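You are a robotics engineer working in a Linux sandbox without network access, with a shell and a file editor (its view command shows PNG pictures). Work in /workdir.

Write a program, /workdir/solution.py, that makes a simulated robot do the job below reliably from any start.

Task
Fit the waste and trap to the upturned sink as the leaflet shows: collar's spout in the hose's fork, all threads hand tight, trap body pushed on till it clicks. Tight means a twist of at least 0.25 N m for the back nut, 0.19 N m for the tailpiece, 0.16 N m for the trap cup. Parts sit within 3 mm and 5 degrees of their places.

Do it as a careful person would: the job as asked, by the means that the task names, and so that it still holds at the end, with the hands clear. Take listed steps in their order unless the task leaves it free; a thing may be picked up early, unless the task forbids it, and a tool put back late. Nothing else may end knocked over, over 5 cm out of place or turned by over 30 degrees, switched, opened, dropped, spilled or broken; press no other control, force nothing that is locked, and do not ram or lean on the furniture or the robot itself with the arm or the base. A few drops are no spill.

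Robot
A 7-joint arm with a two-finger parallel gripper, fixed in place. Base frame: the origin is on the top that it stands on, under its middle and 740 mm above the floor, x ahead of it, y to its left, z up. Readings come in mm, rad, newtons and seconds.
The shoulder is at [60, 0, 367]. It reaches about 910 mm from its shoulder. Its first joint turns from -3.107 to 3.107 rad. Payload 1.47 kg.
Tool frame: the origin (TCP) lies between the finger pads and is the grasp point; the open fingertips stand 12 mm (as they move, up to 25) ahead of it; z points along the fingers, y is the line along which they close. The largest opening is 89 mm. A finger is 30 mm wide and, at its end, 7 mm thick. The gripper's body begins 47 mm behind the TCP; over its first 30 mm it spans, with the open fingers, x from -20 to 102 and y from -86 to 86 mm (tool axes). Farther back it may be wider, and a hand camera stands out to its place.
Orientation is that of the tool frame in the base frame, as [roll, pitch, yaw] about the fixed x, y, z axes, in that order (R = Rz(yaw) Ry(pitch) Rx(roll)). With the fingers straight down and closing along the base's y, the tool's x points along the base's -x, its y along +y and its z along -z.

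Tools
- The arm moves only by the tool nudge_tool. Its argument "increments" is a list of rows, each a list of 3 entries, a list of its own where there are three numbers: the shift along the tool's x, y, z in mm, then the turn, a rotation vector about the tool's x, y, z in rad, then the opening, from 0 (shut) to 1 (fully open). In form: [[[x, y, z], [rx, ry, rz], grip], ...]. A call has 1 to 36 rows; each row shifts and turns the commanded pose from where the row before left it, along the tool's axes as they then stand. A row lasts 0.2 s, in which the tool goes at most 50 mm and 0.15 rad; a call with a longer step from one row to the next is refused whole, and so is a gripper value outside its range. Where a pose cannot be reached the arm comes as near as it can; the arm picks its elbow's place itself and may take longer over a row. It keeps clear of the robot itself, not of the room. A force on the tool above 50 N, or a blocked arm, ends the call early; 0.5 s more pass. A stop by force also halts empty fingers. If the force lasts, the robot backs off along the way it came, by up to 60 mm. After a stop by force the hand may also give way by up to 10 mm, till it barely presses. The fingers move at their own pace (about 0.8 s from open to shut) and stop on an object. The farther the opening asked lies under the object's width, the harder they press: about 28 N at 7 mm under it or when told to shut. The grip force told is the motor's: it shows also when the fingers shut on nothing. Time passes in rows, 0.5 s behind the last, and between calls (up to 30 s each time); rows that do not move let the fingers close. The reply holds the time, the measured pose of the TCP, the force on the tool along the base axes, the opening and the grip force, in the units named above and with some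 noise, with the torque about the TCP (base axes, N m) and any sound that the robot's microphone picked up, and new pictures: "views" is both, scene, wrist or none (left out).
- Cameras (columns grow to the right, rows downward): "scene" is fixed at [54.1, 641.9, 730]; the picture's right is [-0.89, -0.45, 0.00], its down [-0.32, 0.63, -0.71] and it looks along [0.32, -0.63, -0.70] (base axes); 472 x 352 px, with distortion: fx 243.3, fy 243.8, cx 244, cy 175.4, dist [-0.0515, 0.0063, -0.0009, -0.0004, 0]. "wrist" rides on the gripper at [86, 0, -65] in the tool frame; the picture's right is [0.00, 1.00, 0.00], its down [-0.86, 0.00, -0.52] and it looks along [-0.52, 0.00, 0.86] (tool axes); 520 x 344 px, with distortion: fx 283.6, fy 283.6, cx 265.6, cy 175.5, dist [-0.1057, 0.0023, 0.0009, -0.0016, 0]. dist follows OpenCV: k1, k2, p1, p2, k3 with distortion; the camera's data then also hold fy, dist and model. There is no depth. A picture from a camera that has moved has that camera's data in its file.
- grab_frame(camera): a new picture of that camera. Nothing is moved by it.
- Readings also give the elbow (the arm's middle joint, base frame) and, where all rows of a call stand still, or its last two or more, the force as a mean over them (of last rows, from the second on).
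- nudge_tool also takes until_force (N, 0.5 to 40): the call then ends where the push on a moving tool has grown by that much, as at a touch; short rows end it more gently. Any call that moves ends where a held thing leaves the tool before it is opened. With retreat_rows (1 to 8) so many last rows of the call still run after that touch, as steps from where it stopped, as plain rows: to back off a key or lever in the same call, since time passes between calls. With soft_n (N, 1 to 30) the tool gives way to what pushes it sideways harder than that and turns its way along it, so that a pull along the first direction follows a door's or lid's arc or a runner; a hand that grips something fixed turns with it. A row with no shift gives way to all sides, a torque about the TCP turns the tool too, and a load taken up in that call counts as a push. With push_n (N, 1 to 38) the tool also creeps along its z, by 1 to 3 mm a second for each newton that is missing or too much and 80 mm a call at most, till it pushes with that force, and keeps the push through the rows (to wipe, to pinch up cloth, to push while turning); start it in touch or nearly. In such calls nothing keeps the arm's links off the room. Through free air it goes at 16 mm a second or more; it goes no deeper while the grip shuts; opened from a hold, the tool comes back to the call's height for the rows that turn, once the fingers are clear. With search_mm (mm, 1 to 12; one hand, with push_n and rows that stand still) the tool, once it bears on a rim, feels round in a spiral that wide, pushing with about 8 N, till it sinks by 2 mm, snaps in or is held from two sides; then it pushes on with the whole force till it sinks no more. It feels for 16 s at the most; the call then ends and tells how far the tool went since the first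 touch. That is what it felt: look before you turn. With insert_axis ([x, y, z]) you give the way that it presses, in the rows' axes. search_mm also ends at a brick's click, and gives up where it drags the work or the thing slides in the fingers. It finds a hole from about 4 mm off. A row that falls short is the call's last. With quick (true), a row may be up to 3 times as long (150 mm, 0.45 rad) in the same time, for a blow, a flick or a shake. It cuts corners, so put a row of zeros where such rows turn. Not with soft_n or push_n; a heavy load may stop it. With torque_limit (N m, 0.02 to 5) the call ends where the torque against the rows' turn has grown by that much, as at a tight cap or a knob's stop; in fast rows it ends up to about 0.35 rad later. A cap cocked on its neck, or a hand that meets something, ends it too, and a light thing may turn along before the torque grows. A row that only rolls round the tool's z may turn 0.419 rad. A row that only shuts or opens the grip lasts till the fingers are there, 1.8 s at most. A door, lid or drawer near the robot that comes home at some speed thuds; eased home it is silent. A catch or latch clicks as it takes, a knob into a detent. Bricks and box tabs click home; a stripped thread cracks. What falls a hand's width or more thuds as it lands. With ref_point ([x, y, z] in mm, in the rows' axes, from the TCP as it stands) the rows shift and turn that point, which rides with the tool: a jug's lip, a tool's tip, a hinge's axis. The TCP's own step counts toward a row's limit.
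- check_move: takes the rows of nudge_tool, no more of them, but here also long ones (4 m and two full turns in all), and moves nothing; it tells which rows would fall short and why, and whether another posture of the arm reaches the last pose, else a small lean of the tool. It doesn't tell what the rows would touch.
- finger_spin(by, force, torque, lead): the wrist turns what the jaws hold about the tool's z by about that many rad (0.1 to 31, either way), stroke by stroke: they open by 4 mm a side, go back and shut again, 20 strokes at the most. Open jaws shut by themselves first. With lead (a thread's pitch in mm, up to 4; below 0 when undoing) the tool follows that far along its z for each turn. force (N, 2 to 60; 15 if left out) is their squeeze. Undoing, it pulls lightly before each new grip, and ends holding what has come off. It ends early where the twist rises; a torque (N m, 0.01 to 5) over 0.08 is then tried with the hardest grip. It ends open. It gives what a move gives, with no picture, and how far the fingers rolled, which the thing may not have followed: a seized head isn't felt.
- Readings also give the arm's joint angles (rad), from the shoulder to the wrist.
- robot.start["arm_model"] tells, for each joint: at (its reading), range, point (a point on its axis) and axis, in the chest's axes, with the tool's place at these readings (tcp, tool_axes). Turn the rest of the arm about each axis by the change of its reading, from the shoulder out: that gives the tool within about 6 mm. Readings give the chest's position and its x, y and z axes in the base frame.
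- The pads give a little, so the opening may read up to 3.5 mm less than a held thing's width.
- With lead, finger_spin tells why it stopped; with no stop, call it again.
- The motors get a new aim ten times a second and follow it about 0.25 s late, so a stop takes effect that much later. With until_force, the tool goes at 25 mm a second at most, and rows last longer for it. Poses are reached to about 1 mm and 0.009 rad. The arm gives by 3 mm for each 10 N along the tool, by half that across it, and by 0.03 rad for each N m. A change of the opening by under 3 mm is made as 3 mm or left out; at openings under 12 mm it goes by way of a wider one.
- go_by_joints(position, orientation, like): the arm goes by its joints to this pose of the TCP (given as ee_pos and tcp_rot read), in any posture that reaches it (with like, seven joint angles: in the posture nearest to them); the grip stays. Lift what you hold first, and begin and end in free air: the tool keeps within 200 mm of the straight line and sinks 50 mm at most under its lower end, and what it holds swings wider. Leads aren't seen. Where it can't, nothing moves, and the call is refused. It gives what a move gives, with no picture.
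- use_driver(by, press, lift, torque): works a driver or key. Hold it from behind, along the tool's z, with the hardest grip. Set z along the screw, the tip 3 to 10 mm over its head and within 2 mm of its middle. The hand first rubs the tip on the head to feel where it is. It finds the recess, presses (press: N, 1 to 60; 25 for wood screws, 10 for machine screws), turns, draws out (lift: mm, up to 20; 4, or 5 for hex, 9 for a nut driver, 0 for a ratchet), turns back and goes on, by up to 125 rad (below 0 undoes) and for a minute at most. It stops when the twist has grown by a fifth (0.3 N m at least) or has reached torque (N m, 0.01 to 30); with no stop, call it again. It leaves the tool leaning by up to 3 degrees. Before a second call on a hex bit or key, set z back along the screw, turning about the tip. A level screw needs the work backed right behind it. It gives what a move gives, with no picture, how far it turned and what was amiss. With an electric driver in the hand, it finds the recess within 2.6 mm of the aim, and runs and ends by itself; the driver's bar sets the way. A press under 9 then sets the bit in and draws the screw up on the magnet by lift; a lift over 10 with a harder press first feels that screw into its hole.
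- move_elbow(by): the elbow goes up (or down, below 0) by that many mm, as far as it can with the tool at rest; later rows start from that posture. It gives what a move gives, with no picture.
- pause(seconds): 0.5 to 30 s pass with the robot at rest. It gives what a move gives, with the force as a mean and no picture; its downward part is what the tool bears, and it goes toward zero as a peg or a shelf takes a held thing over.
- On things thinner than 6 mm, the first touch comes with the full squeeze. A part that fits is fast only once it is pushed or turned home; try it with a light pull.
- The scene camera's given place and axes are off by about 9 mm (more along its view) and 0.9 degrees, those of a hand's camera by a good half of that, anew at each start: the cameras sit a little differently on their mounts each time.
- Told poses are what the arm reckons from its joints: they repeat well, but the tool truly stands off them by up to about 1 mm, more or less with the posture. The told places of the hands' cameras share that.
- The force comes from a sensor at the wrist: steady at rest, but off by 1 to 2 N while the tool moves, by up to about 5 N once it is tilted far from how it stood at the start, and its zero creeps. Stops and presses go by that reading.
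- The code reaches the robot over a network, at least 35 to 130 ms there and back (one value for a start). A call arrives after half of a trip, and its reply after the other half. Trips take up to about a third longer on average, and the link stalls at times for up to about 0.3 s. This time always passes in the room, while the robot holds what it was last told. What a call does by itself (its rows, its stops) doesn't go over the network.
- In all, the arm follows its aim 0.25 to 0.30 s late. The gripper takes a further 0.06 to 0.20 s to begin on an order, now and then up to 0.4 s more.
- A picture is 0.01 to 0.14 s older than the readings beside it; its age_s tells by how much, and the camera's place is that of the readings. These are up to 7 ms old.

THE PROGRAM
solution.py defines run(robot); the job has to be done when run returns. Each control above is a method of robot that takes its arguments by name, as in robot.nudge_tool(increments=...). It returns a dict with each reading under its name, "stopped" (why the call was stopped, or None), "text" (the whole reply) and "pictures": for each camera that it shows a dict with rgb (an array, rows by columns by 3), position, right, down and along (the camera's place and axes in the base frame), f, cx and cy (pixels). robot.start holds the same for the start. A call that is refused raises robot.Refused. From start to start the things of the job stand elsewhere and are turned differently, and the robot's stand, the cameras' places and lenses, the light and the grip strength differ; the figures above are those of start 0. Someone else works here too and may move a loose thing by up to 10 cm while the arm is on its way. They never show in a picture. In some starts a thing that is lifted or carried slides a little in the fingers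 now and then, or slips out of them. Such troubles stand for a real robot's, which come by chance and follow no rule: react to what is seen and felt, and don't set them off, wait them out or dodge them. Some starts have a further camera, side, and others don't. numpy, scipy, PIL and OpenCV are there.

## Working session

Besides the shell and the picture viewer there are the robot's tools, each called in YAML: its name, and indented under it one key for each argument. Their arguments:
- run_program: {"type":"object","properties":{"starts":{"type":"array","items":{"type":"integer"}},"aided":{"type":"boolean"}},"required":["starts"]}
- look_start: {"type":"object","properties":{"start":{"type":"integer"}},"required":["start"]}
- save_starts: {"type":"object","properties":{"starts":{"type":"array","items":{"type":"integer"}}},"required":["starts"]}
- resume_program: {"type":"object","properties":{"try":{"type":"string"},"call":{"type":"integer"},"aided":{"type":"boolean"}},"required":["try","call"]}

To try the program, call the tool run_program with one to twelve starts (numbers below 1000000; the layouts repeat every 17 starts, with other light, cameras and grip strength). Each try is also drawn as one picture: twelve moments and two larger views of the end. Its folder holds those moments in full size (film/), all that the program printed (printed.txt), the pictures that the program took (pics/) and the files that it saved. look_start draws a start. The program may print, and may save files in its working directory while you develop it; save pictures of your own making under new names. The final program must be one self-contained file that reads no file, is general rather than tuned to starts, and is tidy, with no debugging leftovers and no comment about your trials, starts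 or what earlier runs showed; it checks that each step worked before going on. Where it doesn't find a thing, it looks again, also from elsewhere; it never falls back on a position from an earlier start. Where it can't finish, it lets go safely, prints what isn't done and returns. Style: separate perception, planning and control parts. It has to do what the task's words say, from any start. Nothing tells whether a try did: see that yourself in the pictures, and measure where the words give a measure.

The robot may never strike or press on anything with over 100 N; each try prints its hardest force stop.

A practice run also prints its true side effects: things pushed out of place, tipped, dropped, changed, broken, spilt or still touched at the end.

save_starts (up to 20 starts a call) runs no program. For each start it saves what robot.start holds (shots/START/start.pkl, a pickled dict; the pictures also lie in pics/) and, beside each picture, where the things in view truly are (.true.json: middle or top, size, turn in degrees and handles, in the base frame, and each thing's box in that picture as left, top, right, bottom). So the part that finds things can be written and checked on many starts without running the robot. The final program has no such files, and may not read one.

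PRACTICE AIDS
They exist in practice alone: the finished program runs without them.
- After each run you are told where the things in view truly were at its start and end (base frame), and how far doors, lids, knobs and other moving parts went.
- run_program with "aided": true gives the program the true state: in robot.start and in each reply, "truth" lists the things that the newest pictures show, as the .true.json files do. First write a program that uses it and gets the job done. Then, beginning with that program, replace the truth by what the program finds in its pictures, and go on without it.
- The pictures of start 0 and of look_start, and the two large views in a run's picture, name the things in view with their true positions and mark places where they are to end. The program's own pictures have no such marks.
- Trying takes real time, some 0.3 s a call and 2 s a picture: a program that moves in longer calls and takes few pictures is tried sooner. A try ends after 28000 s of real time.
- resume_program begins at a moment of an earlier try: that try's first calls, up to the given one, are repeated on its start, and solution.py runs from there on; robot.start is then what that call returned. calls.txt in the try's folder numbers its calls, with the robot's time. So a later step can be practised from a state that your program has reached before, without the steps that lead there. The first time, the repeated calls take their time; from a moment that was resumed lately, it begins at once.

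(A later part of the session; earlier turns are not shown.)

run_program:
  starts: [100,101,102,103,104,105,106,107,108,109,110,111]
  aided: false

```text
start 100: the program ran to its end; ended at 1197 s after 609 calls; force stops 0; side effects: none; picture: runs/045_start100/film.png
truly, at the start (base frame, mm): waste seal middle [365.0, -190.0, 30.0], turned 90.0 degrees; overflow collar middle [388.0, -314.0, 29.0], turned -112.0 degrees; fibre washer middle [443.0, -203.0, 25.0], turned 87.0 degrees; dip tube middle [276.0, 351.0, 26.0], turned -8.0 degrees; back nut middle [227.0, -147.0, 19.0], turned -117.0 degrees; tailpiece middle [281.0, -282.0, 51.0], turned -116.0 degrees; trap body middle [407.0, 491.0, 43.0], turned -54.0 degrees; trap cup middle [227.0, 350.0, 34.0], turned 109.0 degrees
truly, at the end (base frame, mm): waste seal middle [339.0, 111.0, 142.0], turned 165.0 degrees; overflow collar middle [340.0, 124.0, 157.0], turned 89.0 degrees; back nut middle [340.0, 110.0, 179.0], turned -141.0 degrees; tailpiece middle [340.0, 110.0, 221.0], turned 163.0 degrees; trap body middle [340.0, 145.0, 276.0], turned 90.0 degrees; trap cup middle [340.0, 110.0, 317.0], turned -155.0 degrees
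waste seal: fitted
overflow collar: fitted
fibre washer: fitted
back nut: fitted
tailpiece: fitted
trap body: fitted
dip tube: fitted
trap cup: fitted
The waste and trap are fitted.

start 101: the program ran to its end; ended at 1169 s after 622 calls; force stops 0; side effects: none; picture: runs/045_start101/film.png
truly, at the start (base frame, mm): waste seal middle [296.0, -107.0, 22.0], turned 101.0 degrees; overflow collar middle [522.0, -251.0, 11.0], turned 71.0 degrees; fibre washer middle [449.0, -123.0, 26.0], turned 91.0 degrees; dip tube middle [522.0, 442.0, 36.0], turned 102.0 degrees; back nut middle [319.0, -285.0, 7.0], turned -44.0 degrees; tailpiece middle [428.0, -274.0, 33.0], turned -106.0 degrees; trap body middle [526.0, 575.0, 33.0], turned -121.0 degrees; trap cup middle [264.0, 510.0, 44.0], turned -48.0 degrees
truly, at the end (base frame, mm): waste seal middle [340.0, 211.0, 142.0], turned -92.0 degrees; overflow collar middle [339.0, 223.0, 157.0], turned 88.0 degrees; fibre washer middle [340.0, 210.0, 170.0], turned 54.0 degrees; back nut middle [340.0, 210.0, 179.0], turned -101.0 degrees; tailpiece middle [340.0, 210.0, 221.0], turned 134.0 degrees; trap body middle [340.0, 245.0, 276.0], turned 90.0 degrees; trap cup middle [340.0, 210.0, 317.0], turned -47.0 degrees
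waste seal: fitted
overflow collar: fitted
fibre washer: fitted
back nut: fitted
tailpiece: fitted
trap body: fitted
dip tube: fitted
trap cup: fitted
The waste and trap are fitted.

start 102: the program ran to its end; ended at 1218 s after 616 calls; force stops 0; side effects: none; picture: runs/045_start102/film.png
truly, at the start (base frame, mm): waste seal middle [315.0, -190.0, 30.0], turned 90.0 degrees; overflow collar middle [352.0, -299.0, 29.0], turned 120.0 degrees; fibre washer middle [393.0, -192.0, 28.0], turned 93.0 degrees; dip tube middle [433.0, 469.0, 54.0], turned -92.0 degrees; back nut middle [208.0, -166.0, 25.0], turned 30.0 degrees; tailpiece middle [242.0, -253.0, 51.0], turned 87.0 degrees; trap body middle [403.0, 349.0, 36.0], turned -173.0 degrees; trap cup middle [171.0, 427.0, 44.0], turned -123.0 degrees
truly, at the end (base frame, mm): waste seal middle [289.0, 110.0, 142.0], turned 172.0 degrees; overflow collar middle [289.0, 123.0, 157.0], turned 88.0 degrees; back nut middle [290.0, 110.0, 179.0], turned 60.0 degrees; tailpiece middle [290.0, 110.0, 221.0], turned 10.0 degrees; trap body middle [290.0, 145.0, 276.0], turned 90.0 degrees; trap cup middle [290.0, 110.0, 317.0], turned -120.0 degrees
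waste seal: fitted
overflow collar: fitted
fibre washer: fitted
back nut: fitted
tailpiece: fitted
trap body: fitted
dip tube: fitted
trap cup: fitted
The waste and trap are fitted.

start 103: the program ran to its end; ended at 1087 s after 600 calls; force stops 0; side effects: none; picture: runs/045_start103/film.png
truly, at the start (base frame, mm): waste seal middle [344.0, -81.0, 27.0], turned 93.0 degrees; overflow collar middle [500.0, -169.0, 29.0], turned -116.0 degrees; fibre washer middle [451.0, -43.0, 28.0], turned 93.0 degrees; dip tube middle [468.0, 564.0, 54.0], turned 96.0 degrees; back nut middle [263.0, -51.0, 25.0], turned 8.0 degrees; tailpiece middle [389.0, -215.0, 33.0], turned 1.0 degrees; trap body middle [365.0, 595.0, 60.0], turned 90.0 degrees; trap cup middle [257.0, 633.0, 44.0], turned 97.0 degrees
truly, at the end (base frame, mm): waste seal middle [340.0, 260.0, 142.0], turned 62.0 degrees; overflow collar middle [339.0, 273.0, 157.0], turned 87.0 degrees; back nut middle [340.0, 260.0, 179.0], turned 38.0 degrees; tailpiece middle [340.0, 260.0, 221.0], turned 4.0 degrees; trap body middle [340.0, 295.0, 276.0], turned 89.0 degrees; trap cup middle [340.0, 260.0, 317.0], turned -170.0 degrees
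waste seal: fitted
overflow collar: fitted
fibre washer: fitted
back nut: fitted
tailpiece: fitted
trap body: fitted
dip tube: fitted
trap cup: fitted
The waste and trap are fitted.

start 104: the program ran to its end; ended at 1136 s after 583 calls; force stops 0; side effects: none; picture: runs/045_start104/film.png
truly, at the start (base frame, mm): waste seal middle [230.0, -286.0, 30.0], turned 45.0 degrees; overflow collar middle [191.0, -379.0, 29.0], turned -73.0 degrees; fibre washer middle [293.0, -350.0, 28.0], turned 45.0 degrees; dip tube middle [514.0, 193.0, 36.0], turned 168.0 degrees; back nut middle [162.0, -198.0, 25.0], turned 117.0 degrees; tailpiece middle [125.0, -294.0, 51.0], turned 47.0 degrees; trap body middle [719.0, -4.0, 35.0], turned -34.0 degrees; trap cup middle [572.0, 302.0, 34.0], turned 72.0 degrees
truly, at the end (base frame, mm): waste seal middle [423.0, -56.0, 142.0], turned 63.0 degrees; overflow collar middle [433.0, -46.0, 157.0], turned 43.0 degrees; fibre washer middle [425.0, -56.0, 170.0], turned 86.0 degrees; back nut middle [424.0, -57.0, 179.0], turned 142.0 degrees; tailpiece middle [424.0, -57.0, 221.0], turned 10.0 degrees; trap body middle [449.0, -32.0, 276.0], turned 44.0 degrees; trap cup middle [424.0, -57.0, 317.0], turned -106.0 degrees
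waste seal: fitted
overflow collar: fitted
fibre washer: fitted
back nut: fitted
tailpiece: fitted
trap body: fitted
dip tube: fitted
trap cup: fitted
The waste and trap are fitted.

start 105: the program ran to its end; ended at 1155 s after 600 calls; force stops 0; side effects: none; picture: runs/045_start105/film.png
truly, at the start (base frame, mm): waste seal middle [366.0, -178.0, 27.0], turned 88.0 degrees; overflow collar middle [419.0, -331.0, 11.0], turned -110.0 degrees; fibre washer middle [443.0, -181.0, 25.0], turned 91.0 degrees; dip tube middle [403.0, 541.0, 54.0], turned -176.0 degrees; back nut middle [267.0, -162.0, 25.0], turned 28.0 degrees; tailpiece middle [272.0, -317.0, 41.0], turned -42.0 degrees; trap body middle [453.0, 422.0, 42.0], turned -80.0 degrees; trap cup middle [298.0, 509.0, 44.0], turned 170.0 degrees
truly, at the end (base frame, mm): waste seal middle [339.0, 160.0, 142.0], turned -48.0 degrees; overflow collar middle [339.0, 174.0, 157.0], turned 88.0 degrees; back nut middle [340.0, 160.0, 179.0], turned 171.0 degrees; tailpiece middle [340.0, 160.0, 221.0], turned 68.0 degrees; trap body middle [340.0, 195.0, 276.0], turned 89.0 degrees; trap cup middle [340.0, 160.0, 317.0], turned -58.0 degrees
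waste seal: fitted
overflow collar: fitted
fibre washer: the fingers hold 43 mm, not 57
fibre washer: fitted
back nut: fitted
tailpiece: fitted
trap body: fitted
dip tube: fitted
trap cup: fitted
The waste and trap are fitted.

start 106: the program ran to its end; ended at 1116 s after 562 calls; force stops 0; side effects: none; picture: runs/045_start106/film.png
truly, at the start (base frame, mm): waste seal middle [143.0, -359.0, 27.0], turned 40.0 degrees; overflow collar middle [179.0, -521.0, 29.0], turned -167.0 degrees; fibre washer middle [227.0, -429.0, 28.0], turned 43.0 degrees; dip tube middle [637.0, -69.0, 26.0], turned 109.0 degrees; back nut middle [32.0, -293.0, 25.0], turned 67.0 degrees; tailpiece middle [49.0, -441.0, 51.0], turned -142.0 degrees; trap body middle [503.0, 213.0, 35.0], turned -145.0 degrees; trap cup middle [669.0, 60.0, 44.0], turned -92.0 degrees
truly, at the end (base frame, mm): waste seal middle [353.0, -128.0, 142.0], turned -95.0 degrees; overflow collar middle [362.0, -118.0, 157.0], turned 43.0 degrees; fibre washer middle [353.0, -128.0, 170.0], turned -27.0 degrees; back nut middle [354.0, -127.0, 179.0], turned -78.0 degrees; tailpiece middle [354.0, -127.0, 221.0], turned 163.0 degrees; trap body middle [378.0, -103.0, 276.0], turned 45.0 degrees; trap cup middle [354.0, -127.0, 317.0], turned -44.0 degrees
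waste seal: fitted
overflow collar: fitted
fibre washer: fitted
back nut: fitted
tailpiece: fitted
trap body: fitted
dip tube: fitted
trap cup: fitted
The waste and trap are fitted.

start 107: the program ran to its end; ended at 1077 s after 547 calls; force stops 0; side effects: none; picture: runs/045_start107/film.png
truly, at the start (base frame, mm): waste seal middle [354.0, -141.0, 30.0], turned 89.0 degrees; overflow collar middle [421.0, -256.0, 29.0], turned -3.0 degrees; fibre washer middle [458.0, -172.0, 26.0], turned 97.0 degrees; dip tube middle [270.0, 401.0, 36.0], turned 112.0 degrees; back nut middle [270.0, -151.0, 25.0], turned 98.0 degrees; tailpiece middle [274.0, -269.0, 51.0], turned -22.0 degrees; trap body middle [329.0, 554.0, 43.0], turned -103.0 degrees; trap cup middle [494.0, 529.0, 44.0], turned -54.0 degrees
truly, at the end (base frame, mm): waste seal middle [339.0, 160.0, 142.0], turned 117.0 degrees; overflow collar middle [341.0, 174.0, 157.0], turned 90.0 degrees; fibre washer middle [340.0, 160.0, 170.0], turned -150.0 degrees; back nut middle [340.0, 160.0, 179.0], turned 19.0 degrees; tailpiece middle [340.0, 160.0, 221.0], turned -114.0 degrees; trap body middle [340.0, 195.0, 276.0], turned 90.0 degrees; trap cup middle [340.0, 160.0, 317.0], turned 71.0 degrees
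waste seal: fitted
overflow collar: fitted
fibre washer: fitted
back nut: fitted
tailpiece: fitted
trap body: fitted
dip tube: fitted
trap cup: fitted
The waste and trap are fitted.

start 108: the program ran to its end; ended at 1176 s after 618 calls; force stops 0; side effects: none; picture: runs/045_start108/film.png
truly, at the start (base frame, mm): waste seal middle [362.0, -176.0, 27.0], turned 86.0 degrees; overflow collar middle [481.0, -305.0, 21.0], turned 76.0 degrees; fibre washer middle [443.0, -142.0, 28.0], turned 88.0 degrees; dip tube middle [434.0, 387.0, 36.0], turned -88.0 degrees; back nut middle [314.0, -318.0, 7.0], turned -159.0 degrees; tailpiece middle [223.0, -73.0, 41.0], turned -14.0 degrees; trap body middle [470.0, 609.0, 35.0], turned 68.0 degrees; trap cup middle [237.0, 498.0, 44.0], turned -69.0 degrees
truly, at the end (base frame, mm): waste seal middle [339.0, 159.0, 142.0], turned -79.0 degrees; overflow collar middle [339.0, 174.0, 157.0], turned 88.0 degrees; back nut middle [340.0, 160.0, 179.0], turned 80.0 degrees; tailpiece middle [340.0, 160.0, 221.0], turned 123.0 degrees; trap body middle [340.0, 195.0, 276.0], turned 90.0 degrees; trap cup middle [340.0, 160.0, 317.0], turned -6.0 degrees
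waste seal: fitted
overflow collar: fitted
fibre washer: fitted
back nut: fitted
tailpiece: fitted
trap body: fitted
dip tube: fitted
trap cup: fitted
The waste and trap are fitted.

start 109: the program ran to its end; ended at 1131 s after 617 calls; force stops 0; side effects: none; picture: runs/045_start109/film.png
truly, at the start (base frame, mm): waste seal middle [365.0, -140.0, 30.0], turned 90.0 degrees; overflow collar middle [479.0, -249.0, 29.0], turned 172.0 degrees; fibre washer middle [455.0, -140.0, 28.0], turned 90.0 degrees; dip tube middle [469.0, 385.0, 32.0], turned -15.0 degrees; back nut middle [274.0, -111.0, 25.0], turned -7.0 degrees; tailpiece middle [229.0, -307.0, 41.0], turned -3.0 degrees; trap body middle [351.0, 542.0, 60.0], turned -110.0 degrees; trap cup middle [233.0, 545.0, 44.0], turned -163.0 degrees
truly, at the end (base frame, mm): waste seal middle [340.0, 160.0, 142.0], turned 123.0 degrees; overflow collar middle [339.0, 173.0, 157.0], turned 87.0 degrees; fibre washer middle [341.0, 160.0, 170.0], turned 113.0 degrees; back nut middle [340.0, 160.0, 179.0], turned 159.0 degrees; tailpiece middle [340.0, 160.0, 221.0], turned -140.0 degrees; trap body middle [341.0, 195.0, 276.0], turned 89.0 degrees; trap cup middle [340.0, 160.0, 317.0], turned -172.0 degrees
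waste seal: fitted
overflow collar: fitted
fibre washer: fitted
back nut: fitted
tailpiece: fitted
trap body: fitted
dip tube: fitted
trap cup: it has moved
trap cup: fitted
The waste and trap are fitted.

start 110: the program ran to its end; ended at 1121 s after 646 calls; force stops 0; side effects: none; picture: runs/045_start110/film.png
truly, at the start (base frame, mm): waste seal middle [355.0, 47.0, 27.0], turned 88.0 degrees; overflow collar middle [397.0, -110.0, 11.0], turned 22.0 degrees; fibre washer middle [455.0, 60.0, 28.0], turned 90.0 degrees; dip tube middle [423.0, 699.0, 54.0], turned -90.0 degrees; back nut middle [265.0, 101.0, 25.0], turned 72.0 degrees; tailpiece middle [292.0, -78.0, 51.0], turned 146.0 degrees; trap body middle [448.0, 626.0, 41.0], turned 2.0 degrees; trap cup middle [210.0, 608.0, 34.0], turned -156.0 degrees
truly, at the end (base frame, mm): waste seal middle [339.0, 360.0, 142.0], turned 161.0 degrees; overflow collar middle [339.0, 373.0, 157.0], turned 88.0 degrees; fibre washer middle [340.0, 361.0, 170.0], turned 150.0 degrees; back nut middle [340.0, 360.0, 179.0], turned 28.0 degrees; tailpiece middle [340.0, 360.0, 221.0], turned -150.0 degrees; trap body middle [340.0, 395.0, 276.0], turned 90.0 degrees; trap cup middle [340.0, 360.0, 317.0], turned 155.0 degrees
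waste seal: fitted
overflow collar: fitted
fibre washer: fitted
back nut: fitted
tailpiece: fitted
trap body: fitted
dip tube: fitted
trap cup: fitted
The waste and trap are fitted.

start 111: the program ran to its end; ended at 1096 s after 563 calls; force stops 0; side effects: none; picture: runs/045_start111/film.png
truly, at the start (base frame, mm): waste seal middle [230.0, -286.0, 30.0], turned 45.0 degrees; overflow collar middle [230.0, -395.0, 29.0], turned 133.0 degrees; fibre washer middle [294.0, -350.0, 28.0], turned 45.0 degrees; dip tube middle [554.0, 136.0, 36.0], turned 90.0 degrees; back nut middle [160.0, -339.0, 25.0], turned 136.0 degrees; tailpiece middle [109.0, -424.0, 33.0], turned 68.0 degrees; trap body middle [679.0, 163.0, 60.0], turned 45.0 degrees; trap cup middle [735.0, 73.0, 44.0], turned 68.0 degrees; leaflet middle [464.0, 407.0, 133.0], turned 42.0 degrees
truly, at the end (base frame, mm): waste seal middle [423.0, -56.0, 142.0], turned -79.0 degrees; overflow collar middle [434.0, -46.0, 157.0], turned 43.0 degrees; fibre washer middle [426.0, -56.0, 170.0], turned 79.0 degrees; back nut middle [424.0, -56.0, 179.0], turned -129.0 degrees; tailpiece middle [424.0, -56.0, 221.0], turned 10.0 degrees; trap body middle [449.0, -32.0, 276.0], turned 45.0 degrees; trap cup middle [424.0, -56.0, 317.0], turned -88.0 degrees
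waste seal: the fingers hold 0 mm, not 12
waste seal: fitted
overflow collar: fitted
fibre washer: fitted
back nut: fitted
tailpiece: fitted
trap body: fitted
dip tube: fitted
trap cup: fitted
The waste and trap are fitted.
```

View /workdir/runs/045_start105/film.png

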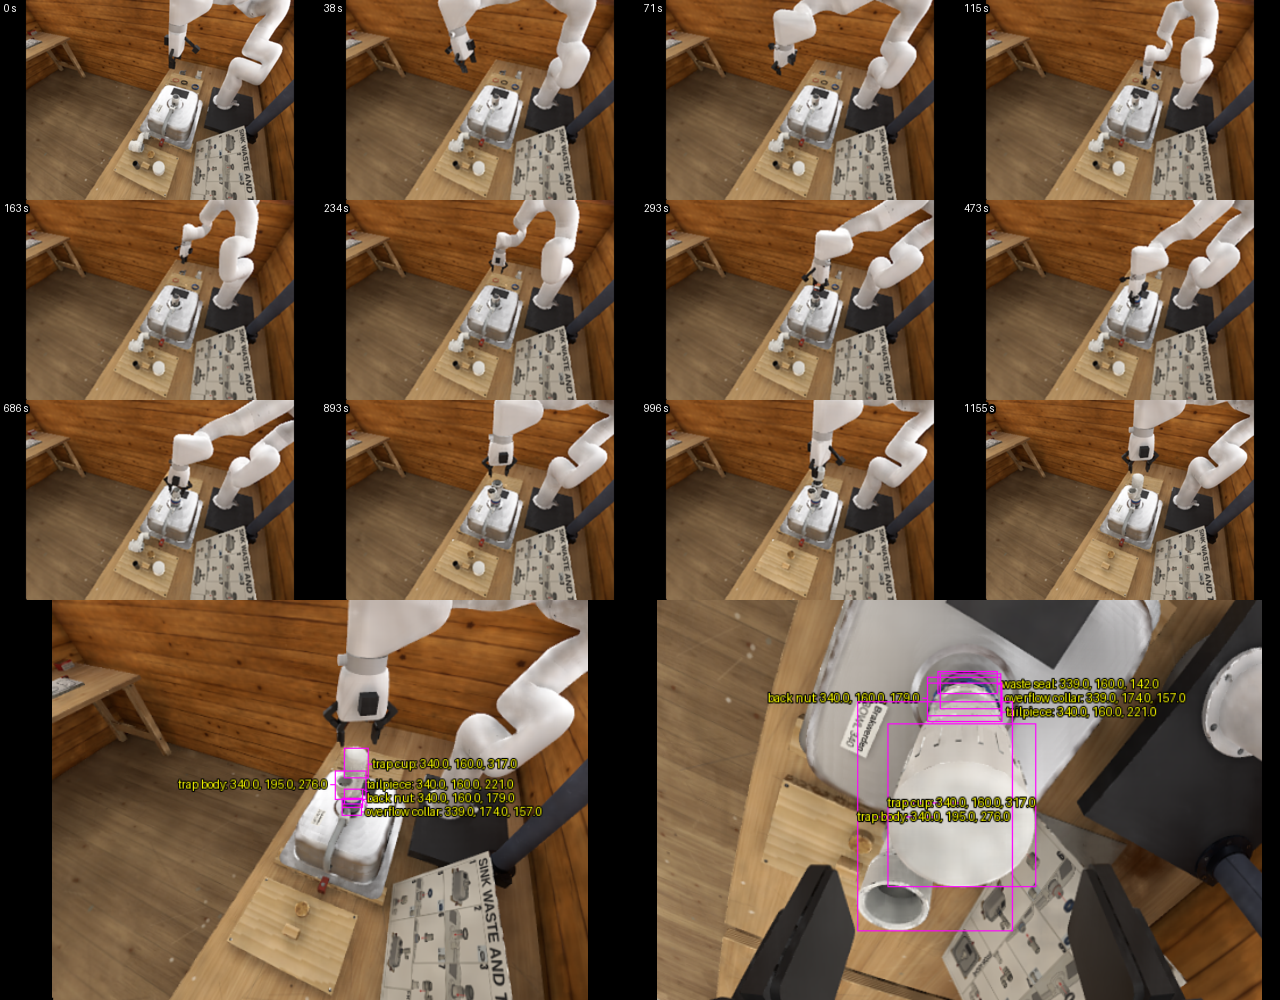

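```bash
cd /workdir && ls runs/045_start105 && head -c 1500 runs/045_start105/calls.txt && echo ... && tail -n 40 runs/045_start105/calls.txt | cut -c1-260 && cat runs/045_start105/printed.txt
```

```text
calls.txt
film
film.png
pics
printed.txt
solution.py
1 3.4 s go_by_joints
2 4.8 s go_by_joints
3 5.6 s nudge_tool
4 8.7 s go_by_joints
5 9.6 s nudge_tool
6 12.8 s go_by_joints
7 13.6 s nudge_tool
8 16.8 s go_by_joints
9 17.6 s nudge_tool
10 19.1 s go_by_joints
11 19.9 s nudge_tool
12 22.6 s go_by_joints
13 23.4 s nudge_tool
14 26.1 s go_by_joints
15 26.9 s nudge_tool
16 29.5 s go_by_joints
17 30.4 s nudge_tool
18 32.7 s go_by_joints
19 33.5 s nudge_tool
20 35.5 s go_by_joints
21 37.5 s go_by_joints
22 38.3 s nudge_tool
23 39.8 s go_by_joints
24 41.0 s go_by_joints
25 41.9 s nudge_tool
26 43.5 s go_by_joints
27 44.9 s go_by_joints
28 45.7 s nudge_tool
29 47.1 s go_by_joints
30 48.4 s go_by_joints
31 49.2 s nudge_tool
32 50.8 s go_by_joints
33 51.6 s nudge_tool
34 53.9 s go_by_joints
35 55.5 s nudge_tool
36 71.0 s go_by_joints
37 73.4 s go_by_joints
38 75.0 s nudge_tool
39 76.6 s go_by_joints
40 77.4 s nudge_tool
41 79.2 s go_by_joints
42 80.0 s nudge_tool
43 81.7 s go_by_joints
44 82.5 s nudge_tool
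45 97.1 s go_by_joints
46 98.5 s go_by_joints
47 99.4 s nudge_tool
48 101.9 s go_by_joints
49 102.7 s nudge_tool
50 106.5 s go_by_joints
51 108.0 s nudge_tool
52 108.8 s nudge_tool
53 110.0 s nudge_tool
54 110.8 s nudge_tool
55 114.7 s nudge_tool
56 115.9 s nudge_tool
57 117.9 s nudge_tool
58 119.6 s nudge_tool
59 120.4 s nudge_tool
60 123.8 s nudge_tool
61 127.2 s nudge_tool
62 130.7 s nudge_tool
63 133.7 s nudge_tool
64 134.7 s go_by_joints
65 135.6 s nudge_tool
66 138.7 s nudge_tool
67 139.6 s nudge_tool
68 141.8 s nudge_tool
69 14...
561 1115.6 s nudge_tool
562 1116.4 s nudge_tool
563 1117.2 s nudge_tool
564 1118.0 s nudge_tool
565 1118.9 s nudge_tool
566 1119.7 s nudge_tool
567 1120.5 s nudge_tool
568 1121.3 s nudge_tool
569 1122.2 s nudge_tool
570 1123.0 s nudge_tool
571 1123.8 s nudge_tool
572 1124.6 s nudge_tool
573 1125.4 s nudge_tool
574 1126.3 s nudge_tool
575 1127.1 s nudge_tool
576 1127.9 s nudge_tool
577 1128.7 s nudge_tool
578 1129.5 s nudge_tool
579 1130.4 s nudge_tool
580 1131.2 s nudge_tool
581 1132.0 s nudge_tool
582 1132.8 s nudge_tool
583 1133.7 s nudge_tool
584 1134.9 s nudge_tool
585 1135.7 s nudge_tool
586 1136.5 s nudge_tool
587 1137.3 s nudge_tool
588 1138.2 s nudge_tool
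589 1139.4 s nudge_tool
590 1140.2 s nudge_tool
591 1141.0 s nudge_tool
592 1141.9 s nudge_tool
593 1142.7 s nudge_tool
594 1143.7 s nudge_tool
595 1145.9 s nudge_tool
596 1147.0 s nudge_tool
597 1148.5 s go_by_joints
598 1149.3 s nudge_tool
599 1153.7 s go_by_joints
600 1154.5 s nudge_tool
waste seal: fitted
overflow collar: fitted
fibre washer: the fingers hold 43 mm, not 57
fibre washer: fitted
back nut: fitted
tailpiece: fitted
trap body: fitted
dip tube: fitted
trap cup: fitted
The waste and trap are fitted.
```

```bash
cd /workdir && cp solution.py v/solution_run045.py && cp -r src v/src_run045 && wc -l src/* && cat src/h_* src/i_* | head -520
```

```text
   73 src/a_geometry.py
  150 src/b_shapes.py
   75 src/c_parts.py
  182 src/d_camera.py
  310 src/e_find.py
  196 src/f_kinematics.py
  240 src/g_grasps.py
  164 src/h_control.py
  217 src/i_scout.py
  275 src/j_fitter.py
 1882 total
# ======================================================================================
# Control
# ======================================================================================

class Setback(Exception):
    """A step did not go as planned, and can be tried again."""


class NoWay(Setback):
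    """The arm cannot get to a posture without coming too near to something."""


class Arm:
    """The robot's controls in terms of poses, with the newest readings."""

    def __init__(self, robot):
        self.robot, self.reading = robot, robot.start
        self.asked_opening, self.clicked, self.cargo = FULLY_OPEN, False, None
        self.told_mount = self.mount = inverse(self.pose) @ told_place(robot.start['pictures']['wrist'])

    @property
    def pose(self):
        return make_pose(Rotation.from_euler('xyz', self.reading['tcp_rot']).as_matrix(), self.reading['ee_pos'])

    @property
    def heading(self):
        return np.arctan2(self.pose[1, 0], self.pose[0, 0])

    @property
    def joints(self):
        return np.array(self.reading['joint angles'], float)

    @property
    def opening(self):
        return float(self.reading['width'])

    def row(self, offset=(0, 0, 0), rotvec=(0, 0, 0)):
        return [[float(v) for v in offset], [float(v) for v in rotvec], float(self.asked_opening / FULLY_OPEN)]

    def call(self, control, **arguments):
        """Works a control; tells whether something stopped it."""
        try:
            self.reading = getattr(self.robot, control)(**arguments)
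        except self.robot.Refused as refusal:
            raise Setback(f'{control} was refused: {refusal}')
        sounds = ' '.join(line for line in self.reading['text'].split('\n') if 'heard' in line)
        self.clicked |= 'snap' in sounds or 'click' in sounds
        return bool(self.reading['stopped'])

    def nudge(self, rows, views='none', **options):
        return any(self.call('nudge_tool', increments=rows[first:first + 36], views=views, **options)
                   for first in range(0, len(rows), 36))

    def follow(self, targets, step, **options):
        """Straight moves of the tool from pose to pose; tells whether something stopped it."""
        rows = []
        for origin, target in zip([self.pose, *targets], targets):
            relative = inverse(origin) @ target
            offset, rotvec = relative[:3, 3], rotvec_of(relative)
            count = int(np.ceil(max(np.linalg.norm(offset) / step, np.linalg.norm(rotvec) / 0.12, 1)))
            rows += [self.row(offset @ turn(rotvec * i / count)[:3, :3] / count, rotvec / count) for i in range(count)]
        return self.nudge(rows, **options)

    def move(self, target, step=25.0, **options):
        return self.follow([target], step, **options)

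    def go(self, target):
        """A straight move through free air, which has to arrive."""
        self.move(target, 20.0)
        if self.off(target) > 0.25:
            self.move(target)
        if self.off(target) > 2:
            raise Setback(f'the tool did not get where it was sent ({self.reading["stopped"]})')

    def off(self, target):
        relative = inverse(target) @ self.pose
        return np.linalg.norm(relative[:3, 3]) + 30 * np.linalg.norm(rotvec_of(relative))

    def feel(self, target, force, step=3.0):
        """A slow straight move that ends at a touch; tells how far short of the target it ended."""
        self.move(target, step, until_force=force)
        return np.linalg.norm(self.pose[:3, 3] - target[:3, 3])

    def feel_down(self, depth, force, step=2.0):
        return self.feel(shift(-Z * depth) @ self.pose, force, step)

    def feel_for_hole(self, force):
        """Feels around on a rim till the held part sinks in."""
        self.nudge([self.row()], push_n=force, search_mm=4, insert_axis=(-Z @ self.pose[:3, :3]).tolist())

    def back_off(self, offset):
        """Moves the tool by an offset in the base frame as far as it goes freely; tells whether it got there."""
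        return self.feel(shift(offset) @ self.pose, 12, 4.0) < 5

    def ease(self):
        """Gives way till the hand hardly presses on anything, so that it does not spring when it lets go."""
        for _ in range(6):
            force = self.reading['ft_force'] @ self.pose[:3, :3]
            if np.linalg.norm(force) < 6:
                return
            self.nudge([self.row(force * (0.15, 0.15, 0.3))])

    def set_opening(self, opening):
        self.asked_opening = float(np.clip(opening, 0, FULLY_OPEN))
        self.nudge([self.row()])

    def swing_to(self, joints):
        """A joint move in short legs, so that the arm keeps to the planned line. A refused leg is gone straight."""
        count = int(np.ceil(np.max(np.abs(joints - self.joints) / [0.7, 0.6, 0.8, 0.8, 1.5, 1.2, 3.2])))
        legs = np.linspace(self.joints, joints, count + 1)[1:]
        for leg, pose in zip(legs, tool_poses(legs)):
            try:
                stopped = self.call('go_by_joints', position=pose[:3, 3].tolist(), like=leg.tolist(),
                                    orientation=Rotation.from_matrix(pose[:3, :3]).as_euler('xyz').tolist())
            except Setback:
                stopped = self.move(pose)
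            if stopped:
                raise Setback(f'the arm was stopped on its way ({self.reading["stopped"]})')

    def glide_along(self, line):
        """A slow move along a line of postures, so that a part that slips out is not flung away."""
        count = int(np.max(np.abs(line[-1] - line[0]) / [0.25, 0.25, 0.4, 0.4, 0.5, 0.5, 1.5])) + 1
        for leg, stray in zip(np.array_split(line[1:], count), [0.35] * (count - 1) + [0.12]):
            if self.follow(tool_poses(leg), 20.0):
                raise Setback(f'the arm was stopped on its way ({self.reading["stopped"]})')
            if np.abs(leg[-1] - self.joints).max() > stray:
                self.swing_to(leg[-1])

    def travel(self, joints, solids):
        """Goes to a posture by a way that keeps the arm, the hand and what it holds clear of the solids."""
        carrying = self.cargo is not None
        lines = plan_path(self.joints, joints, self.cargo if carrying else hand_balls(FULLY_OPEN), solids, carrying)
        if lines is None:
            raise NoWay('there is no free way for the arm')
        for line in lines:
            if carrying:
                self.glide_along(line)
            else:
                self.swing_to(line[-1])

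    def look(self):
        self.nudge([self.row()], views='wrist')
        return View(self.reading['pictures']['wrist'], self.mount, self.pose, self.opening)

    def roll_to(self, angle):
        """Turns the empty hand about its axis till the last joint reads that angle."""
        count = int(abs(angle - self.joints[6]) / 0.4) + 1
        self.nudge([self.row(rotvec=Z * (angle - self.joints[6]) / count)] * count)

    def turn_part(self, grasp, angle, push):
        """Turns the held part clockwise about its own axis, pressing it on."""
        count = int(angle / 0.14)
        step = inverse(grasp.pose) @ turn(-Z * angle / count) @ grasp.pose
        return self.nudge([self.row(step[:3, 3], rotvec_of(step))] * count, push_n=push, torque_limit=0.3)

    def twist(self):
        """The torque with which the hand turns what it holds clockwise, as the median of a few readings."""
        readings = []
        for _ in range(3):
            self.nudge([self.row()])
            readings.append(-self.pose[:3, 2] @ self.reading['torque'])
        return np.median(readings)


# ======================================================================================
# The job
# ======================================================================================

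CLEAR, SURE, LIKELY = 0.18, 0.1, 0.04
SEARCH_ORDER = [BODY, TAILPIECE, COLLAR, CUP, NUT, WASHER, SEAL, DIP_TUBE]
# Where a lost part is sought in turn, in the sink's frame with x toward the part's own board.
HAUNTS = np.array([(0, 0, 100), (350, -20, 30), (200, 220, 30), (500, 150, 30), (520, -100, 30), (-350, -20, 30),
                   (-200, 220, 30), (-120, -180, 60), (150, -180, 60), (-520, 50, 30), (0, 0, 100), (300, 20, 30)])


class Scout:
    """Takes the hand camera to where things can be seen, and keeps the bench's record."""

    def __init__(self, arm):
        self.arm, self.bench, self.bare_sink = arm, None, []
        self.rng = np.random.default_rng(0)

    def look_from(self, postures, solids):
        views = []
        for joints in postures:
            self.arm.travel(joints, solids)
            views.append(self.arm.look())
        return views

    def look_at(self, targets, distance, apart):
        solids = self.bench.solids() + [Solid(self.bench.sink, [UNSEEN])]
        views = []
        for joints in plan_views(targets, distance, self.arm.joints, solids, apart):
            with suppress(NoWay):
                views += self.look_from([joints], solids)
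        return self.coloured(views)

    def coloured(self, views):
        for view in views:
            read_colours(view, self.bench.sink, self.bench.leaflet)
        return views

    def sink_guesses(self):
        """Where the sink may be, by the scene camera, and then by the hand camera looking around."""
        yield from match_sink(View(self.arm.robot.start['pictures']['scene']))
        for heading in (0.5, -0.5, 1.2):
            lookout = turn(Z * heading) @ shift((380, 0, 480)) @ tool_down(np.pi)
            self.arm.swing_to(solve_joints(lookout[None])[0][0])
            yield from match_sink(self.arm.look())[:1]

    def find_sink(self):
        for guess in self.sink_guesses():
            try:
                return self.measure_sink(guess)
            except Setback as setback:
                print(f'looking for the sink: {setback}')
        raise Setback('the sink was not found')

    def measure_sink(self, guess):
        """Measures the sink and the camera's mount: from afar, then turning the hand right above the waste."""
        arm, self.bench = self.arm, Bench(guess)
        arm.mount = arm.told_mount
        views = self.look_at([apply(guess, (-20, 0, 150))], 330, 0.6)
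        if not views:
            raise Setback('the camera cannot be brought there')
        self.bench.sink, weights = match_sink(views[0])[0], [0.3]
        for height, rolls in ((None, ()), (110, (-2.1, 0, 2.1)), (45, (2.4, 0.8, -0.8, -2.4))):
            if rolls:
                self.bench.posture = plan_station(self.bench)
                if self.bench.posture is None:
                    raise Setback('it is out of reach')
                postures = plan_orbit(self.bench, apply(self.bench.sink, Z * (WASTE_TOP + height)), rolls)
                views += self.look_from(postures, self.bench.solids())
                weights += [1 if height < 50 else 0.5] * len(rolls)
            self.bench.sink, arm.mount, shares = calibrate(views, weights, self.bench.sink, arm.told_mount, arm.mount)
            if np.median(shares) < 0.6:
                raise Setback('its waste and pad are not where they should be')

    def search(self, parts, views, middle, reach, height=120):
        """Records those of the parts that show in the views within reach of the middle, below that height."""
        bench = self.bench
        region = grid_points(middle * (1, 1, 0) - (reach, reach, -2), middle * (1, 1, 0) + (reach, reach, height), 6.0)
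        region = region[(np.abs(heights_above(bench.sink, region) - 40) < 45) & within_reach(region)]
        region = region[distance_to([bench.leaflet, Solid(np.eye(4), ROBOT_STAND)], region) > 5]
        for part in parts:
            bench.loose.pop(part, None)
        for solid in bench.parts():
            discount(views, solid)
        for least in (0.15, LIKELY):
            for part in [part for part in SEARCH_ORDER if part in parts and part not in bench.loose]:
                guesses = rough_poses(part, views, region, bench.sink, self.rng)
                sighting = best_fit(part, guesses, views, bench.blockers(part))
                if sighting.score > least:
                    bench.loose[part] = sighting.pose
                    discount(views, part.solid(sighting.pose))

    def survey(self, parts, middle):
        """Looks over the part of the bench around a point, and for the leaflet if it has not been seen yet."""
        bench = self.bench
        corners = np.array([(-60, -80, 0), (60, -80, 0), (60, 80, 0), (-60, 80, 0)]) @ bench.sink[:3, :3].T
        views = self.look_at(middle + corners, 390, 0.45)
        if bench.seen_leaflet is None:
            bench.seen_leaflet = locate_leaflet(views + self.coloured([view for _, view in self.bare_sink]), bench.sink)
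        if len(views) > 1:
            self.search(parts, self.coloured(views), middle, 300)

    def survey_sink(self, parts):
        """Looks for parts on and around the steel, by what has changed since the pictures of the bare sink."""
        views = self.look_from([joints for joints, _ in self.bare_sink], self.bench.solids())
        for view, (_, before) in zip(views, self.bare_sink):
            read_colours(view, self.bench.sink, self.bench.leaflet, before)
        self.search(parts, views, self.bench.sink[:3, 3], 270, 350)

    def survey_bench(self):
        """Takes pictures of the bare sink, and finds the parts around both boards."""
        solids = self.bench.solids() + [Solid(self.bench.sink, [UNSEEN, FULL_STACK])]
        postures = plan_views(apply(self.bench.sink, [(0, 0, 100)] * 3), 400, self.arm.joints, solids)
        self.bare_sink = list(zip(postures, self.look_from(postures, solids)))
        for parts, side in ((TRAP_PARTS, 1), (WASTE_PARTS, -1)):
            self.survey(parts, apply(self.bench.sink, (350 * side, -20, 30)))

    def examine(self, part):
        """Measures a part from close by, where it was last seen or near there; tells whether it shows."""
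        bench, pose = self.bench, self.bench.loose[part]
        for distance in (215, 270, 340):
            views = self.look_at([part.middle(pose)] * 2, distance, 0.7)
            if views:
                break
        else:
            return False
        blockers, level = bench.blockers(part), on_sink_top(part, pose)
        sighting, least = best_fit(part, [pose], views, blockers), SURE
        if level is not None and not bench.on_stack(part, level):
            standing = best_fit(part, [level], views, blockers, LEVEL)
            sighting, least = standing if standing.score > sighting.score - 0.02 else sighting, LIKELY
        if sighting.score > least:
            bench.loose[part] = sighting.pose
        else:
            self.search([part], views, part.middle(pose), 150)
        if part not in bench.loose or apart(part, bench.loose[part], pose) > 25:
            return False
        if part is CUP:
            bench.loose[part] = right_way_up(part, bench.loose[part], views, blockers)
        return self.borne_out(part, bench.loose.pop(part), views)

    def borne_out(self, part, pose, views):
        """Records the pose if the views show enough of the part's colour there; tells whether they do."""
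        shown = shown_share(part, pose, self.coloured(views), self.bench.blockers(part)) > 0.25
        if shown:
            self.bench.loose[part] = pose
        return shown

    def inspect(self, part):
        """Measures a part on the stack from two sides; tells whether it shows there."""
        bench, pose = self.bench, self.bench.loose[part]
        top = max(bench.entry(part)[2], part.seat + bench.lift(part, pose) + part.height)
        rolls = np.array([1.57, -1.57]) * (1 if self.arm.joints[6] > 0 else -1)
        views = self.look_from(plan_orbit(bench, (*bench.entry(part)[:2], top + 50), rolls), bench.solids())
        sighting = best_fit(part, [pose], views, bench.blockers(part), Slack(np.eye(3), (2, 2, 3), (0.03, 0.03, 0.1)))
        if sighting.score < CLEAR:
            lifts = np.arange(0, bench.entry(part)[2] - part.seat + 12, 6) - bench.lift(part, pose)
            askew = best_fit(part, [shift(Z * lift) @ pose for lift in lifts], views, bench.blockers(part))
            sighting = askew if askew.score > sighting.score + 0.03 else sighting
        return sighting.score > SURE and self.borne_out(part, sighting.pose, views)

    def find(self, part, hint=None):
        """The pose of a loose part, or None. It is sought where it was last seen, and then all over the bench."""
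        bench = self.bench
        if self.confirm(part):
            return bench.loose[part]
        company, side = (TRAP_PARTS, 1) if part in TRAP_PARTS else (WASTE_PARTS, -1)
        haunts = [hint] * (hint is not None) + list(apply(bench.sink, HAUNTS * (side, 1, 1)))
        for middle in haunts:
            missing = [other for other in company if other not in {**bench.fitted, **bench.loose}]
            if heights_above(bench.sink, middle * (1, 1, 0)) < -100:
                self.survey_sink(missing)
            else:
                self.survey(missing, middle)
            if self.confirm(part):
                return bench.loose[part]
        return None

    def confirm(self, part):
        """Whether a close look bears out the part's recorded pose, or one nearby. If not, the record is dropped."""
        bench = self.bench
        for _ in range(3):
            if part not in bench.loose:
                break
            if bench.on_stack(part, bench.loose[part]) and self.inspect(part) or self.examine(part):
                return True
        bench.loose.pop(part, None)
        return False

    def recheck(self, part, pose):
        """The part's pose as seen from where the hand hovers over it."""
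        views = self.coloured([self.arm.look()])
        sighting = best_fit(part, [pose], views, self.bench.blockers(part), Slack(np.eye(3), (2, 2, 1), (0.03,) * 3))
        if sighting.score < LIKELY or apart(part, sighting.pose, pose) > 6:
            raise Setback('it has moved')
        return sighting.pose

    def in_hand(self, part, grasp):
        """The grasp as it really is: the part may have slid and tilted between the pads."""
        view, tool = self.arm.look(), self.arm.pose
        pinched = grasp.width == WALL_WIDTH
        slack = Slack(tool[:3, :3], (5, 2 if pinched else 0.7, 5), (0.1 if pinched else 0.02, 0.2, 0.1))
        blockers, pad = self.bench.blockers(part), Z * (fingertip(grasp.width) - 8)
        sighting = best_fit(part, [tool @ inverse(grasp.pose)], [view], blockers, slack)
        if sighting.score < CLEAR:
            down = unit(-tool[2, :3] * (1, 0, 1))
            ways = [Z] if down[2] > 0.97 else [Z, down]
            slides = [X * 5, X * -5, X * 0] + [way * length for way in ways for length in (5, 10, 15, 20, 26)]
            tilts = [Y * -0.25, Y * 0, Y * 0.25] + [X * -0.3, X * 0.3] * pinched
            slips = [shift(pad + slide) @ turn(tilt) @ shift(-pad) for slide, tilt in product(slides, tilts)]
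            slipped = best_fit(part, [tool @ slip @ inverse(grasp.pose) for slip in slips], [view], blockers, slack)
            sighting = slipped if slipped.score > sighting.score + 0.03 else sighting
        if sighting.score < LIKELY:
            raise Setback('it does not show between the fingers')
        return grasp._replace(pose=inverse(sighting.pose) @ tool)
```

```bash
cd /workdir && cat src/j_*; cat dev/build.py
```

```text
# part, grasp: what the hand holds, and how; tool, joints, pose: where it was taken
Load = namedtuple('Load', 'part grasp tool joints pose')


class Fitter:
    """Takes the parts one by one and fits them."""

    def __init__(self, arm, scout):
        self.arm, self.scout, self.bench = arm, scout, scout.bench
        self.load, self.fastened = None, set()

    def fit(self, part):
        """Works on a part till it is seen in its seat, trying again after setbacks; tells whether it is done."""
        bench, tried, hint, spun, pressed = self.bench, [], None, False, False
        for _ in range(14):
            try:
                pose = self.scout.find(part, hint)
                if pose is None:
                    print(f'{part.name}: it is nowhere to be seen')
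                    return False
                if bench.is_seated(part, pose) and (part in self.fastened or part not in FASTENED):
                    bench.fitted[part] = bench.loose.pop(part)
                    return True
                hint = part.middle(pose)
                spun = bench.is_threaded_on(part, pose, -1.5 if spun else 2)
                pressed = bench.is_caught(part, pose) and not pressed
                if spun:
                    self.hover(hint + Z * (part.height / 2 + 40))
                    self.screw_down(part, bench.lift(part, pose))
                elif pressed:
                    self.press_down(part, pose)
                else:
                    self.pick(part, pose, tried)
                    self.put()
            except Exception as trouble:
                print(f'{part.name}: {trouble}')
                hint = self.recover(hint)
        return False

    def hover(self, point):
        self.arm.travel(plan_orbit(self.bench, point, [0])[0], self.bench.solids())

    def record(self, load):
        self.load, self.arm.cargo = load, load and carried_balls(load.part, load.grasp)

    def held_pose(self):
        return self.arm.pose @ inverse(self.load.grasp.pose)

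    def lift(self):
        return self.bench.lift(self.load.part, self.held_pose())

    def check_grip(self, width):
        if abs(self.arm.opening - width) > 4:
            raise Setback(f'the fingers hold {self.arm.opening:.0f} mm, not {width:.0f}')

    def grip(self, width):
        self.arm.set_opening(width - 14)
        self.check_grip(width)

    def check_load(self):
        """Checks that the part is still held, and measures how."""
        part, grasp = self.load[:2]
        self.check_grip(grasp.width)
        self.record(self.load._replace(grasp=self.scout.in_hand(part, grasp)))

    def pick(self, part, pose, tried):
        """Takes the part and lifts it."""
        arm, picking = self.arm, plan_picking(self.bench, part, pose, tried)
        if picking is None:
            raise Setback('the hand cannot get at it')
        grasp = picking.grasp
        tried.append(picking.pose @ grasp.pose)
        arm.travel(picking.joints, self.bench.solids())
        arm.set_opening(opening_for(grasp.width))
        pose = self.bench.loose[part] = self.scout.recheck(part, picking.pose)
        arm.go(pose @ grasp.pose @ shift(-45 * Z))
        if arm.feel(pose @ grasp.pose, 5) > 3:
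            raise Setback('the fingers met something on the way down')
        self.grip(grasp.width)
        self.record(Load(part, grasp, arm.pose, arm.joints, self.bench.loose.pop(part)))
        if not arm.back_off(25 * Z):
            raise Setback('it does not come free')
        arm.move(shift(Z * (LIFT - 25)) @ arm.pose, 15)
        self.check_load()
        if len(tried) < 4 and apart(part, self.held_pose(), arm.pose @ inverse(grasp.pose)) > 12:
            raise Setback('it has slid in the fingers')

    def put(self):
        """Brings the held part to its place, and fastens it there if it is held for that."""
        part, grasp = self.load[:2]
        placing = plan_placing(self.bench, part, grasp)
        if placing is None:
            raise Setback('it cannot be put down as it is held')
        self.arm.travel(placing.joints, self.bench.solids())
        self.arm.clicked = False
        self.lower(placing.place)
        if grasp.final and part in TWISTS:
            self.start_thread()
            lift = self.lift()
            self.let_go(self.held_pose())
            self.screw_down(part, lift)
            return
        if grasp.final and part is BODY:
            self.align()
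            self.push_home()
        self.let_go(self.bench.seat(part) if grasp.final and part in (SEAL, BODY) else self.held_pose())
        self.withdraw()

    def let_go(self, pose=None):
        """Opens the fingers, and records where the held part is left."""
        if self.load and pose is not None:
            self.bench.loose[self.load.part] = pose
        self.arm.ease()
        self.arm.set_opening(opening_for(self.load.grasp.width if self.load else self.arm.opening))
        self.record(None)

    def withdraw(self):
        """Draws the open hand back along its fingers, and opens it wider if they catch on something."""
        arm = self.arm
        for _ in range(3):
            if arm.back_off(-30 * arm.pose[:3, 2]):
                arm.move(arm.pose @ shift(-Z * (HOVER - 30)))
                return
            arm.set_opening(opening_for(arm.opening))
            arm.ease()

    def lower(self, place):
        """Lowers the held part by touch till it rests in place, or on the start of its thread or catch."""
        arm, margin = self.arm, 15 if place.spot else 3

        def gap():
            self.check_grip(self.load.grasp.width)
            return self.held_pose()[2, 3] - place.pose[2, 3]

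        for _ in range(1 if place.spot else 3):
            self.check_load()
            arm.go(shift(Z * (place.rise - 12)) @ place.pose @ self.load.grasp.pose)
            for force, around in [(4, False)] + [(7, False), (8, True), (6, False)] * (not place.spot):
                if around:
                    arm.feel_for_hole(force)
                else:
                    arm.feel_down(gap() + 6, force)
                if gap() < margin:
                    return
            arm.back_off(Z * (place.rise - gap()))
        if place.spot:
            self.bench.spots.remove(place.spot)
        raise Setback('it does not go into its place')

    def press_down(self, part, pose):
        """Pushes a ring that hangs askew down the waste, with one finger on its high side and one on its low side."""
        arm, opening, above = self.arm, 2 * WASTE.outer + 5, self.bench.entry(part) + 45 * Z
        self.hover(above)
        arm.set_opening(opening)
        askew = np.arctan2(pose[1, 2], pose[0, 2]) - arm.heading
        arm.go(shift(above) @ tool_down(arm.heading + askew % np.pi - np.pi / 2))
        arm.feel_down(above[2] - fingertip(opening) - part.seat - part.height, 12, 3.0)
        self.bench.loose[part] = self.bench.seat(part)
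        if not arm.back_off(Z * (above[2] - arm.pose[2, 3])):
            raise Setback('the fingers catch on the waste')

    def align(self):
        """Turns the held part about its axis till it is seen to face as in its seat."""
        for _ in range(4):
            self.check_load()
            pose = self.held_pose()
            angle = rotvec_of(self.bench.seat(self.load.part) @ inverse(pose))[2]
            if abs(angle) < 0.025:
                return
            self.arm.move(shift(pose[:3, 3]) @ turn(Z * angle) @ shift(-pose[:3, 3]) @ self.arm.pose)
        raise Setback('it does not turn the right way')

    def push_home(self):
        """Pushes the trap body onto the tailpiece till it clicks."""
        for force in (36, 40):
            self.arm.feel_down(16, force, 1.5)
            if self.arm.clicked:
                self.fastened.add(BODY)
                return
        raise Setback('it did not click')

    def start_thread(self):
        """Turns the part as it is held, and checks that the thread draws it on."""
        before, angle = self.lift(), min(5.0, 2.7 - self.arm.joints[6])
        self.arm.turn_part(self.load.grasp, angle, 4)
        if before - self.lift() < 0.4 * PITCH * angle / (2 * np.pi):
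            raise Setback('its thread does not take')

    def screw_down(self, part, lift):
        """Takes a part that stands on its thread, so far above its seat, squarely, spins it down and tightens it."""
        arm, hold, seat = self.arm, HOLDS[part][0], self.bench.seat(part)
        arm.set_opening(opening_for(hold.width))
        tool = shift(seat[:3, 3] + Z * lift) @ hold_pose(hold, arm.heading)
        arm.go(shift(Z * (arm.pose[2, 3] - tool[2, 3])) @ tool)
        if arm.feel(tool, 5) > 3:
            raise Setback('the fingers met something on the way down')
        for _ in range(5):
            if arm.call('finger_spin', by=12, force=15, torque=0.12, lead=PITCH) or 'twist' in arm.reading['text']:
                break
        self.bench.loose[part] = seat
        self.tighten(hold.width, TWISTS[part])
        self.fastened.add(part)
        self.let_go()
        self.withdraw()

    def tighten(self, width, wanted):
        """Turns the part till the wrist has felt the wanted twist in two separate grips.

        Further grips ask for a little less, in case the fingers slip.
        """
        reached = 0
        for share in (1, 1, 0.85, 0.7, 0.7):
            reached += self.turn_till(width, share * wanted)
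            if reached == 2:
                return
        raise Setback('it does not come tight')

    def turn_till(self, width, wanted):
        """Grips the part anew and turns it in small steps; tells whether the twist rises to the wanted one."""
        arm, turned, angle = self.arm, 0.0, 0.025
        arm.set_opening(opening_for(width))
        arm.roll_to(-1.0)
        rest = arm.twist()
        self.grip(width)
        while turned < 1.5:
            arm.nudge([arm.row(Z * PITCH * angle / (2 * np.pi), Z * angle)])
            turned, twist = turned + angle, arm.twist() - rest
            if twist > wanted:
                return True
            angle = 0.12 if twist < 0.08 and turned > 0.3 else 0.025
        return False

    def put_back(self):
        """Leaves the held part where it was taken or, if it cannot be brought there, on what lies under it."""
        arm, load = self.arm, self.load
        with suppress(NoWay):
            if arm.off(load.tool) > 10 and arm.back_off(25 * Z):
                arm.travel(solve_joints((shift(45 * Z) @ load.tool)[None], load.joints)[0][0], self.bench.solids())
                arm.feel(shift(-3 * Z) @ load.tool, 4, 2.0)
                self.let_go(load.pose)
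                return
        arm.feel_down(heights_above(self.bench.sink, apply(self.held_pose(), load.part.hull)).min() + 3, 4, 3.0)
        self.let_go(self.held_pose())

    def recover(self, hint):
        """Frees the hand after a setback; returns where the part should be sought."""
        arm = self.arm
        try:
            arm.set_opening(arm.asked_opening)
            if self.load and arm.opening < max(self.load.grasp.width - 11, 4):
                part, pose = self.load.part, self.held_pose()
                hint = part.middle(pose) * (1, 1, 0) + 60 * Z
                self.let_go(shift(-Z * self.lift()) @ pose if self.bench.on_stack(part, pose) else None)
            elif self.load:
                self.put_back()
            else:
                self.let_go()
            self.withdraw()
        except Setback as setback:
            print(f'freeing the hand: {setback}')
        return hint


def run(robot):
    arm = Arm(robot)
    scout, left = Scout(arm), WASTE_PARTS + TRAP_PARTS
    try:
        scout.find_sink()
        scout.survey_bench()
        fitter = Fitter(arm, scout)
        while left and fitter.fit(left[0]):
            print(f'{left.pop(0).name}: fitted')
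    except Exception as trouble:
        print(trouble)
    print('not done: ' + ', '.join(part.name for part in left) if left else 'The waste and trap are fitted.')
import sys,glob
# build.py [tail]  -> solution.py ; dev/lib.py (no tail)
src=''.join(open(f).read() for f in sorted(glob.glob('/workdir/src/*.py'))).rstrip()+'\n'
open('/workdir/dev/lib.py','w').write(src)
if len(sys.argv)>1 and sys.argv[1]=='lib': sys.exit()
for t in sys.argv[1:]: src+='\n\n'+open(f'/workdir/dev/tail_{t}.py').read()
open('/workdir/solution.py','w').write(src)
```

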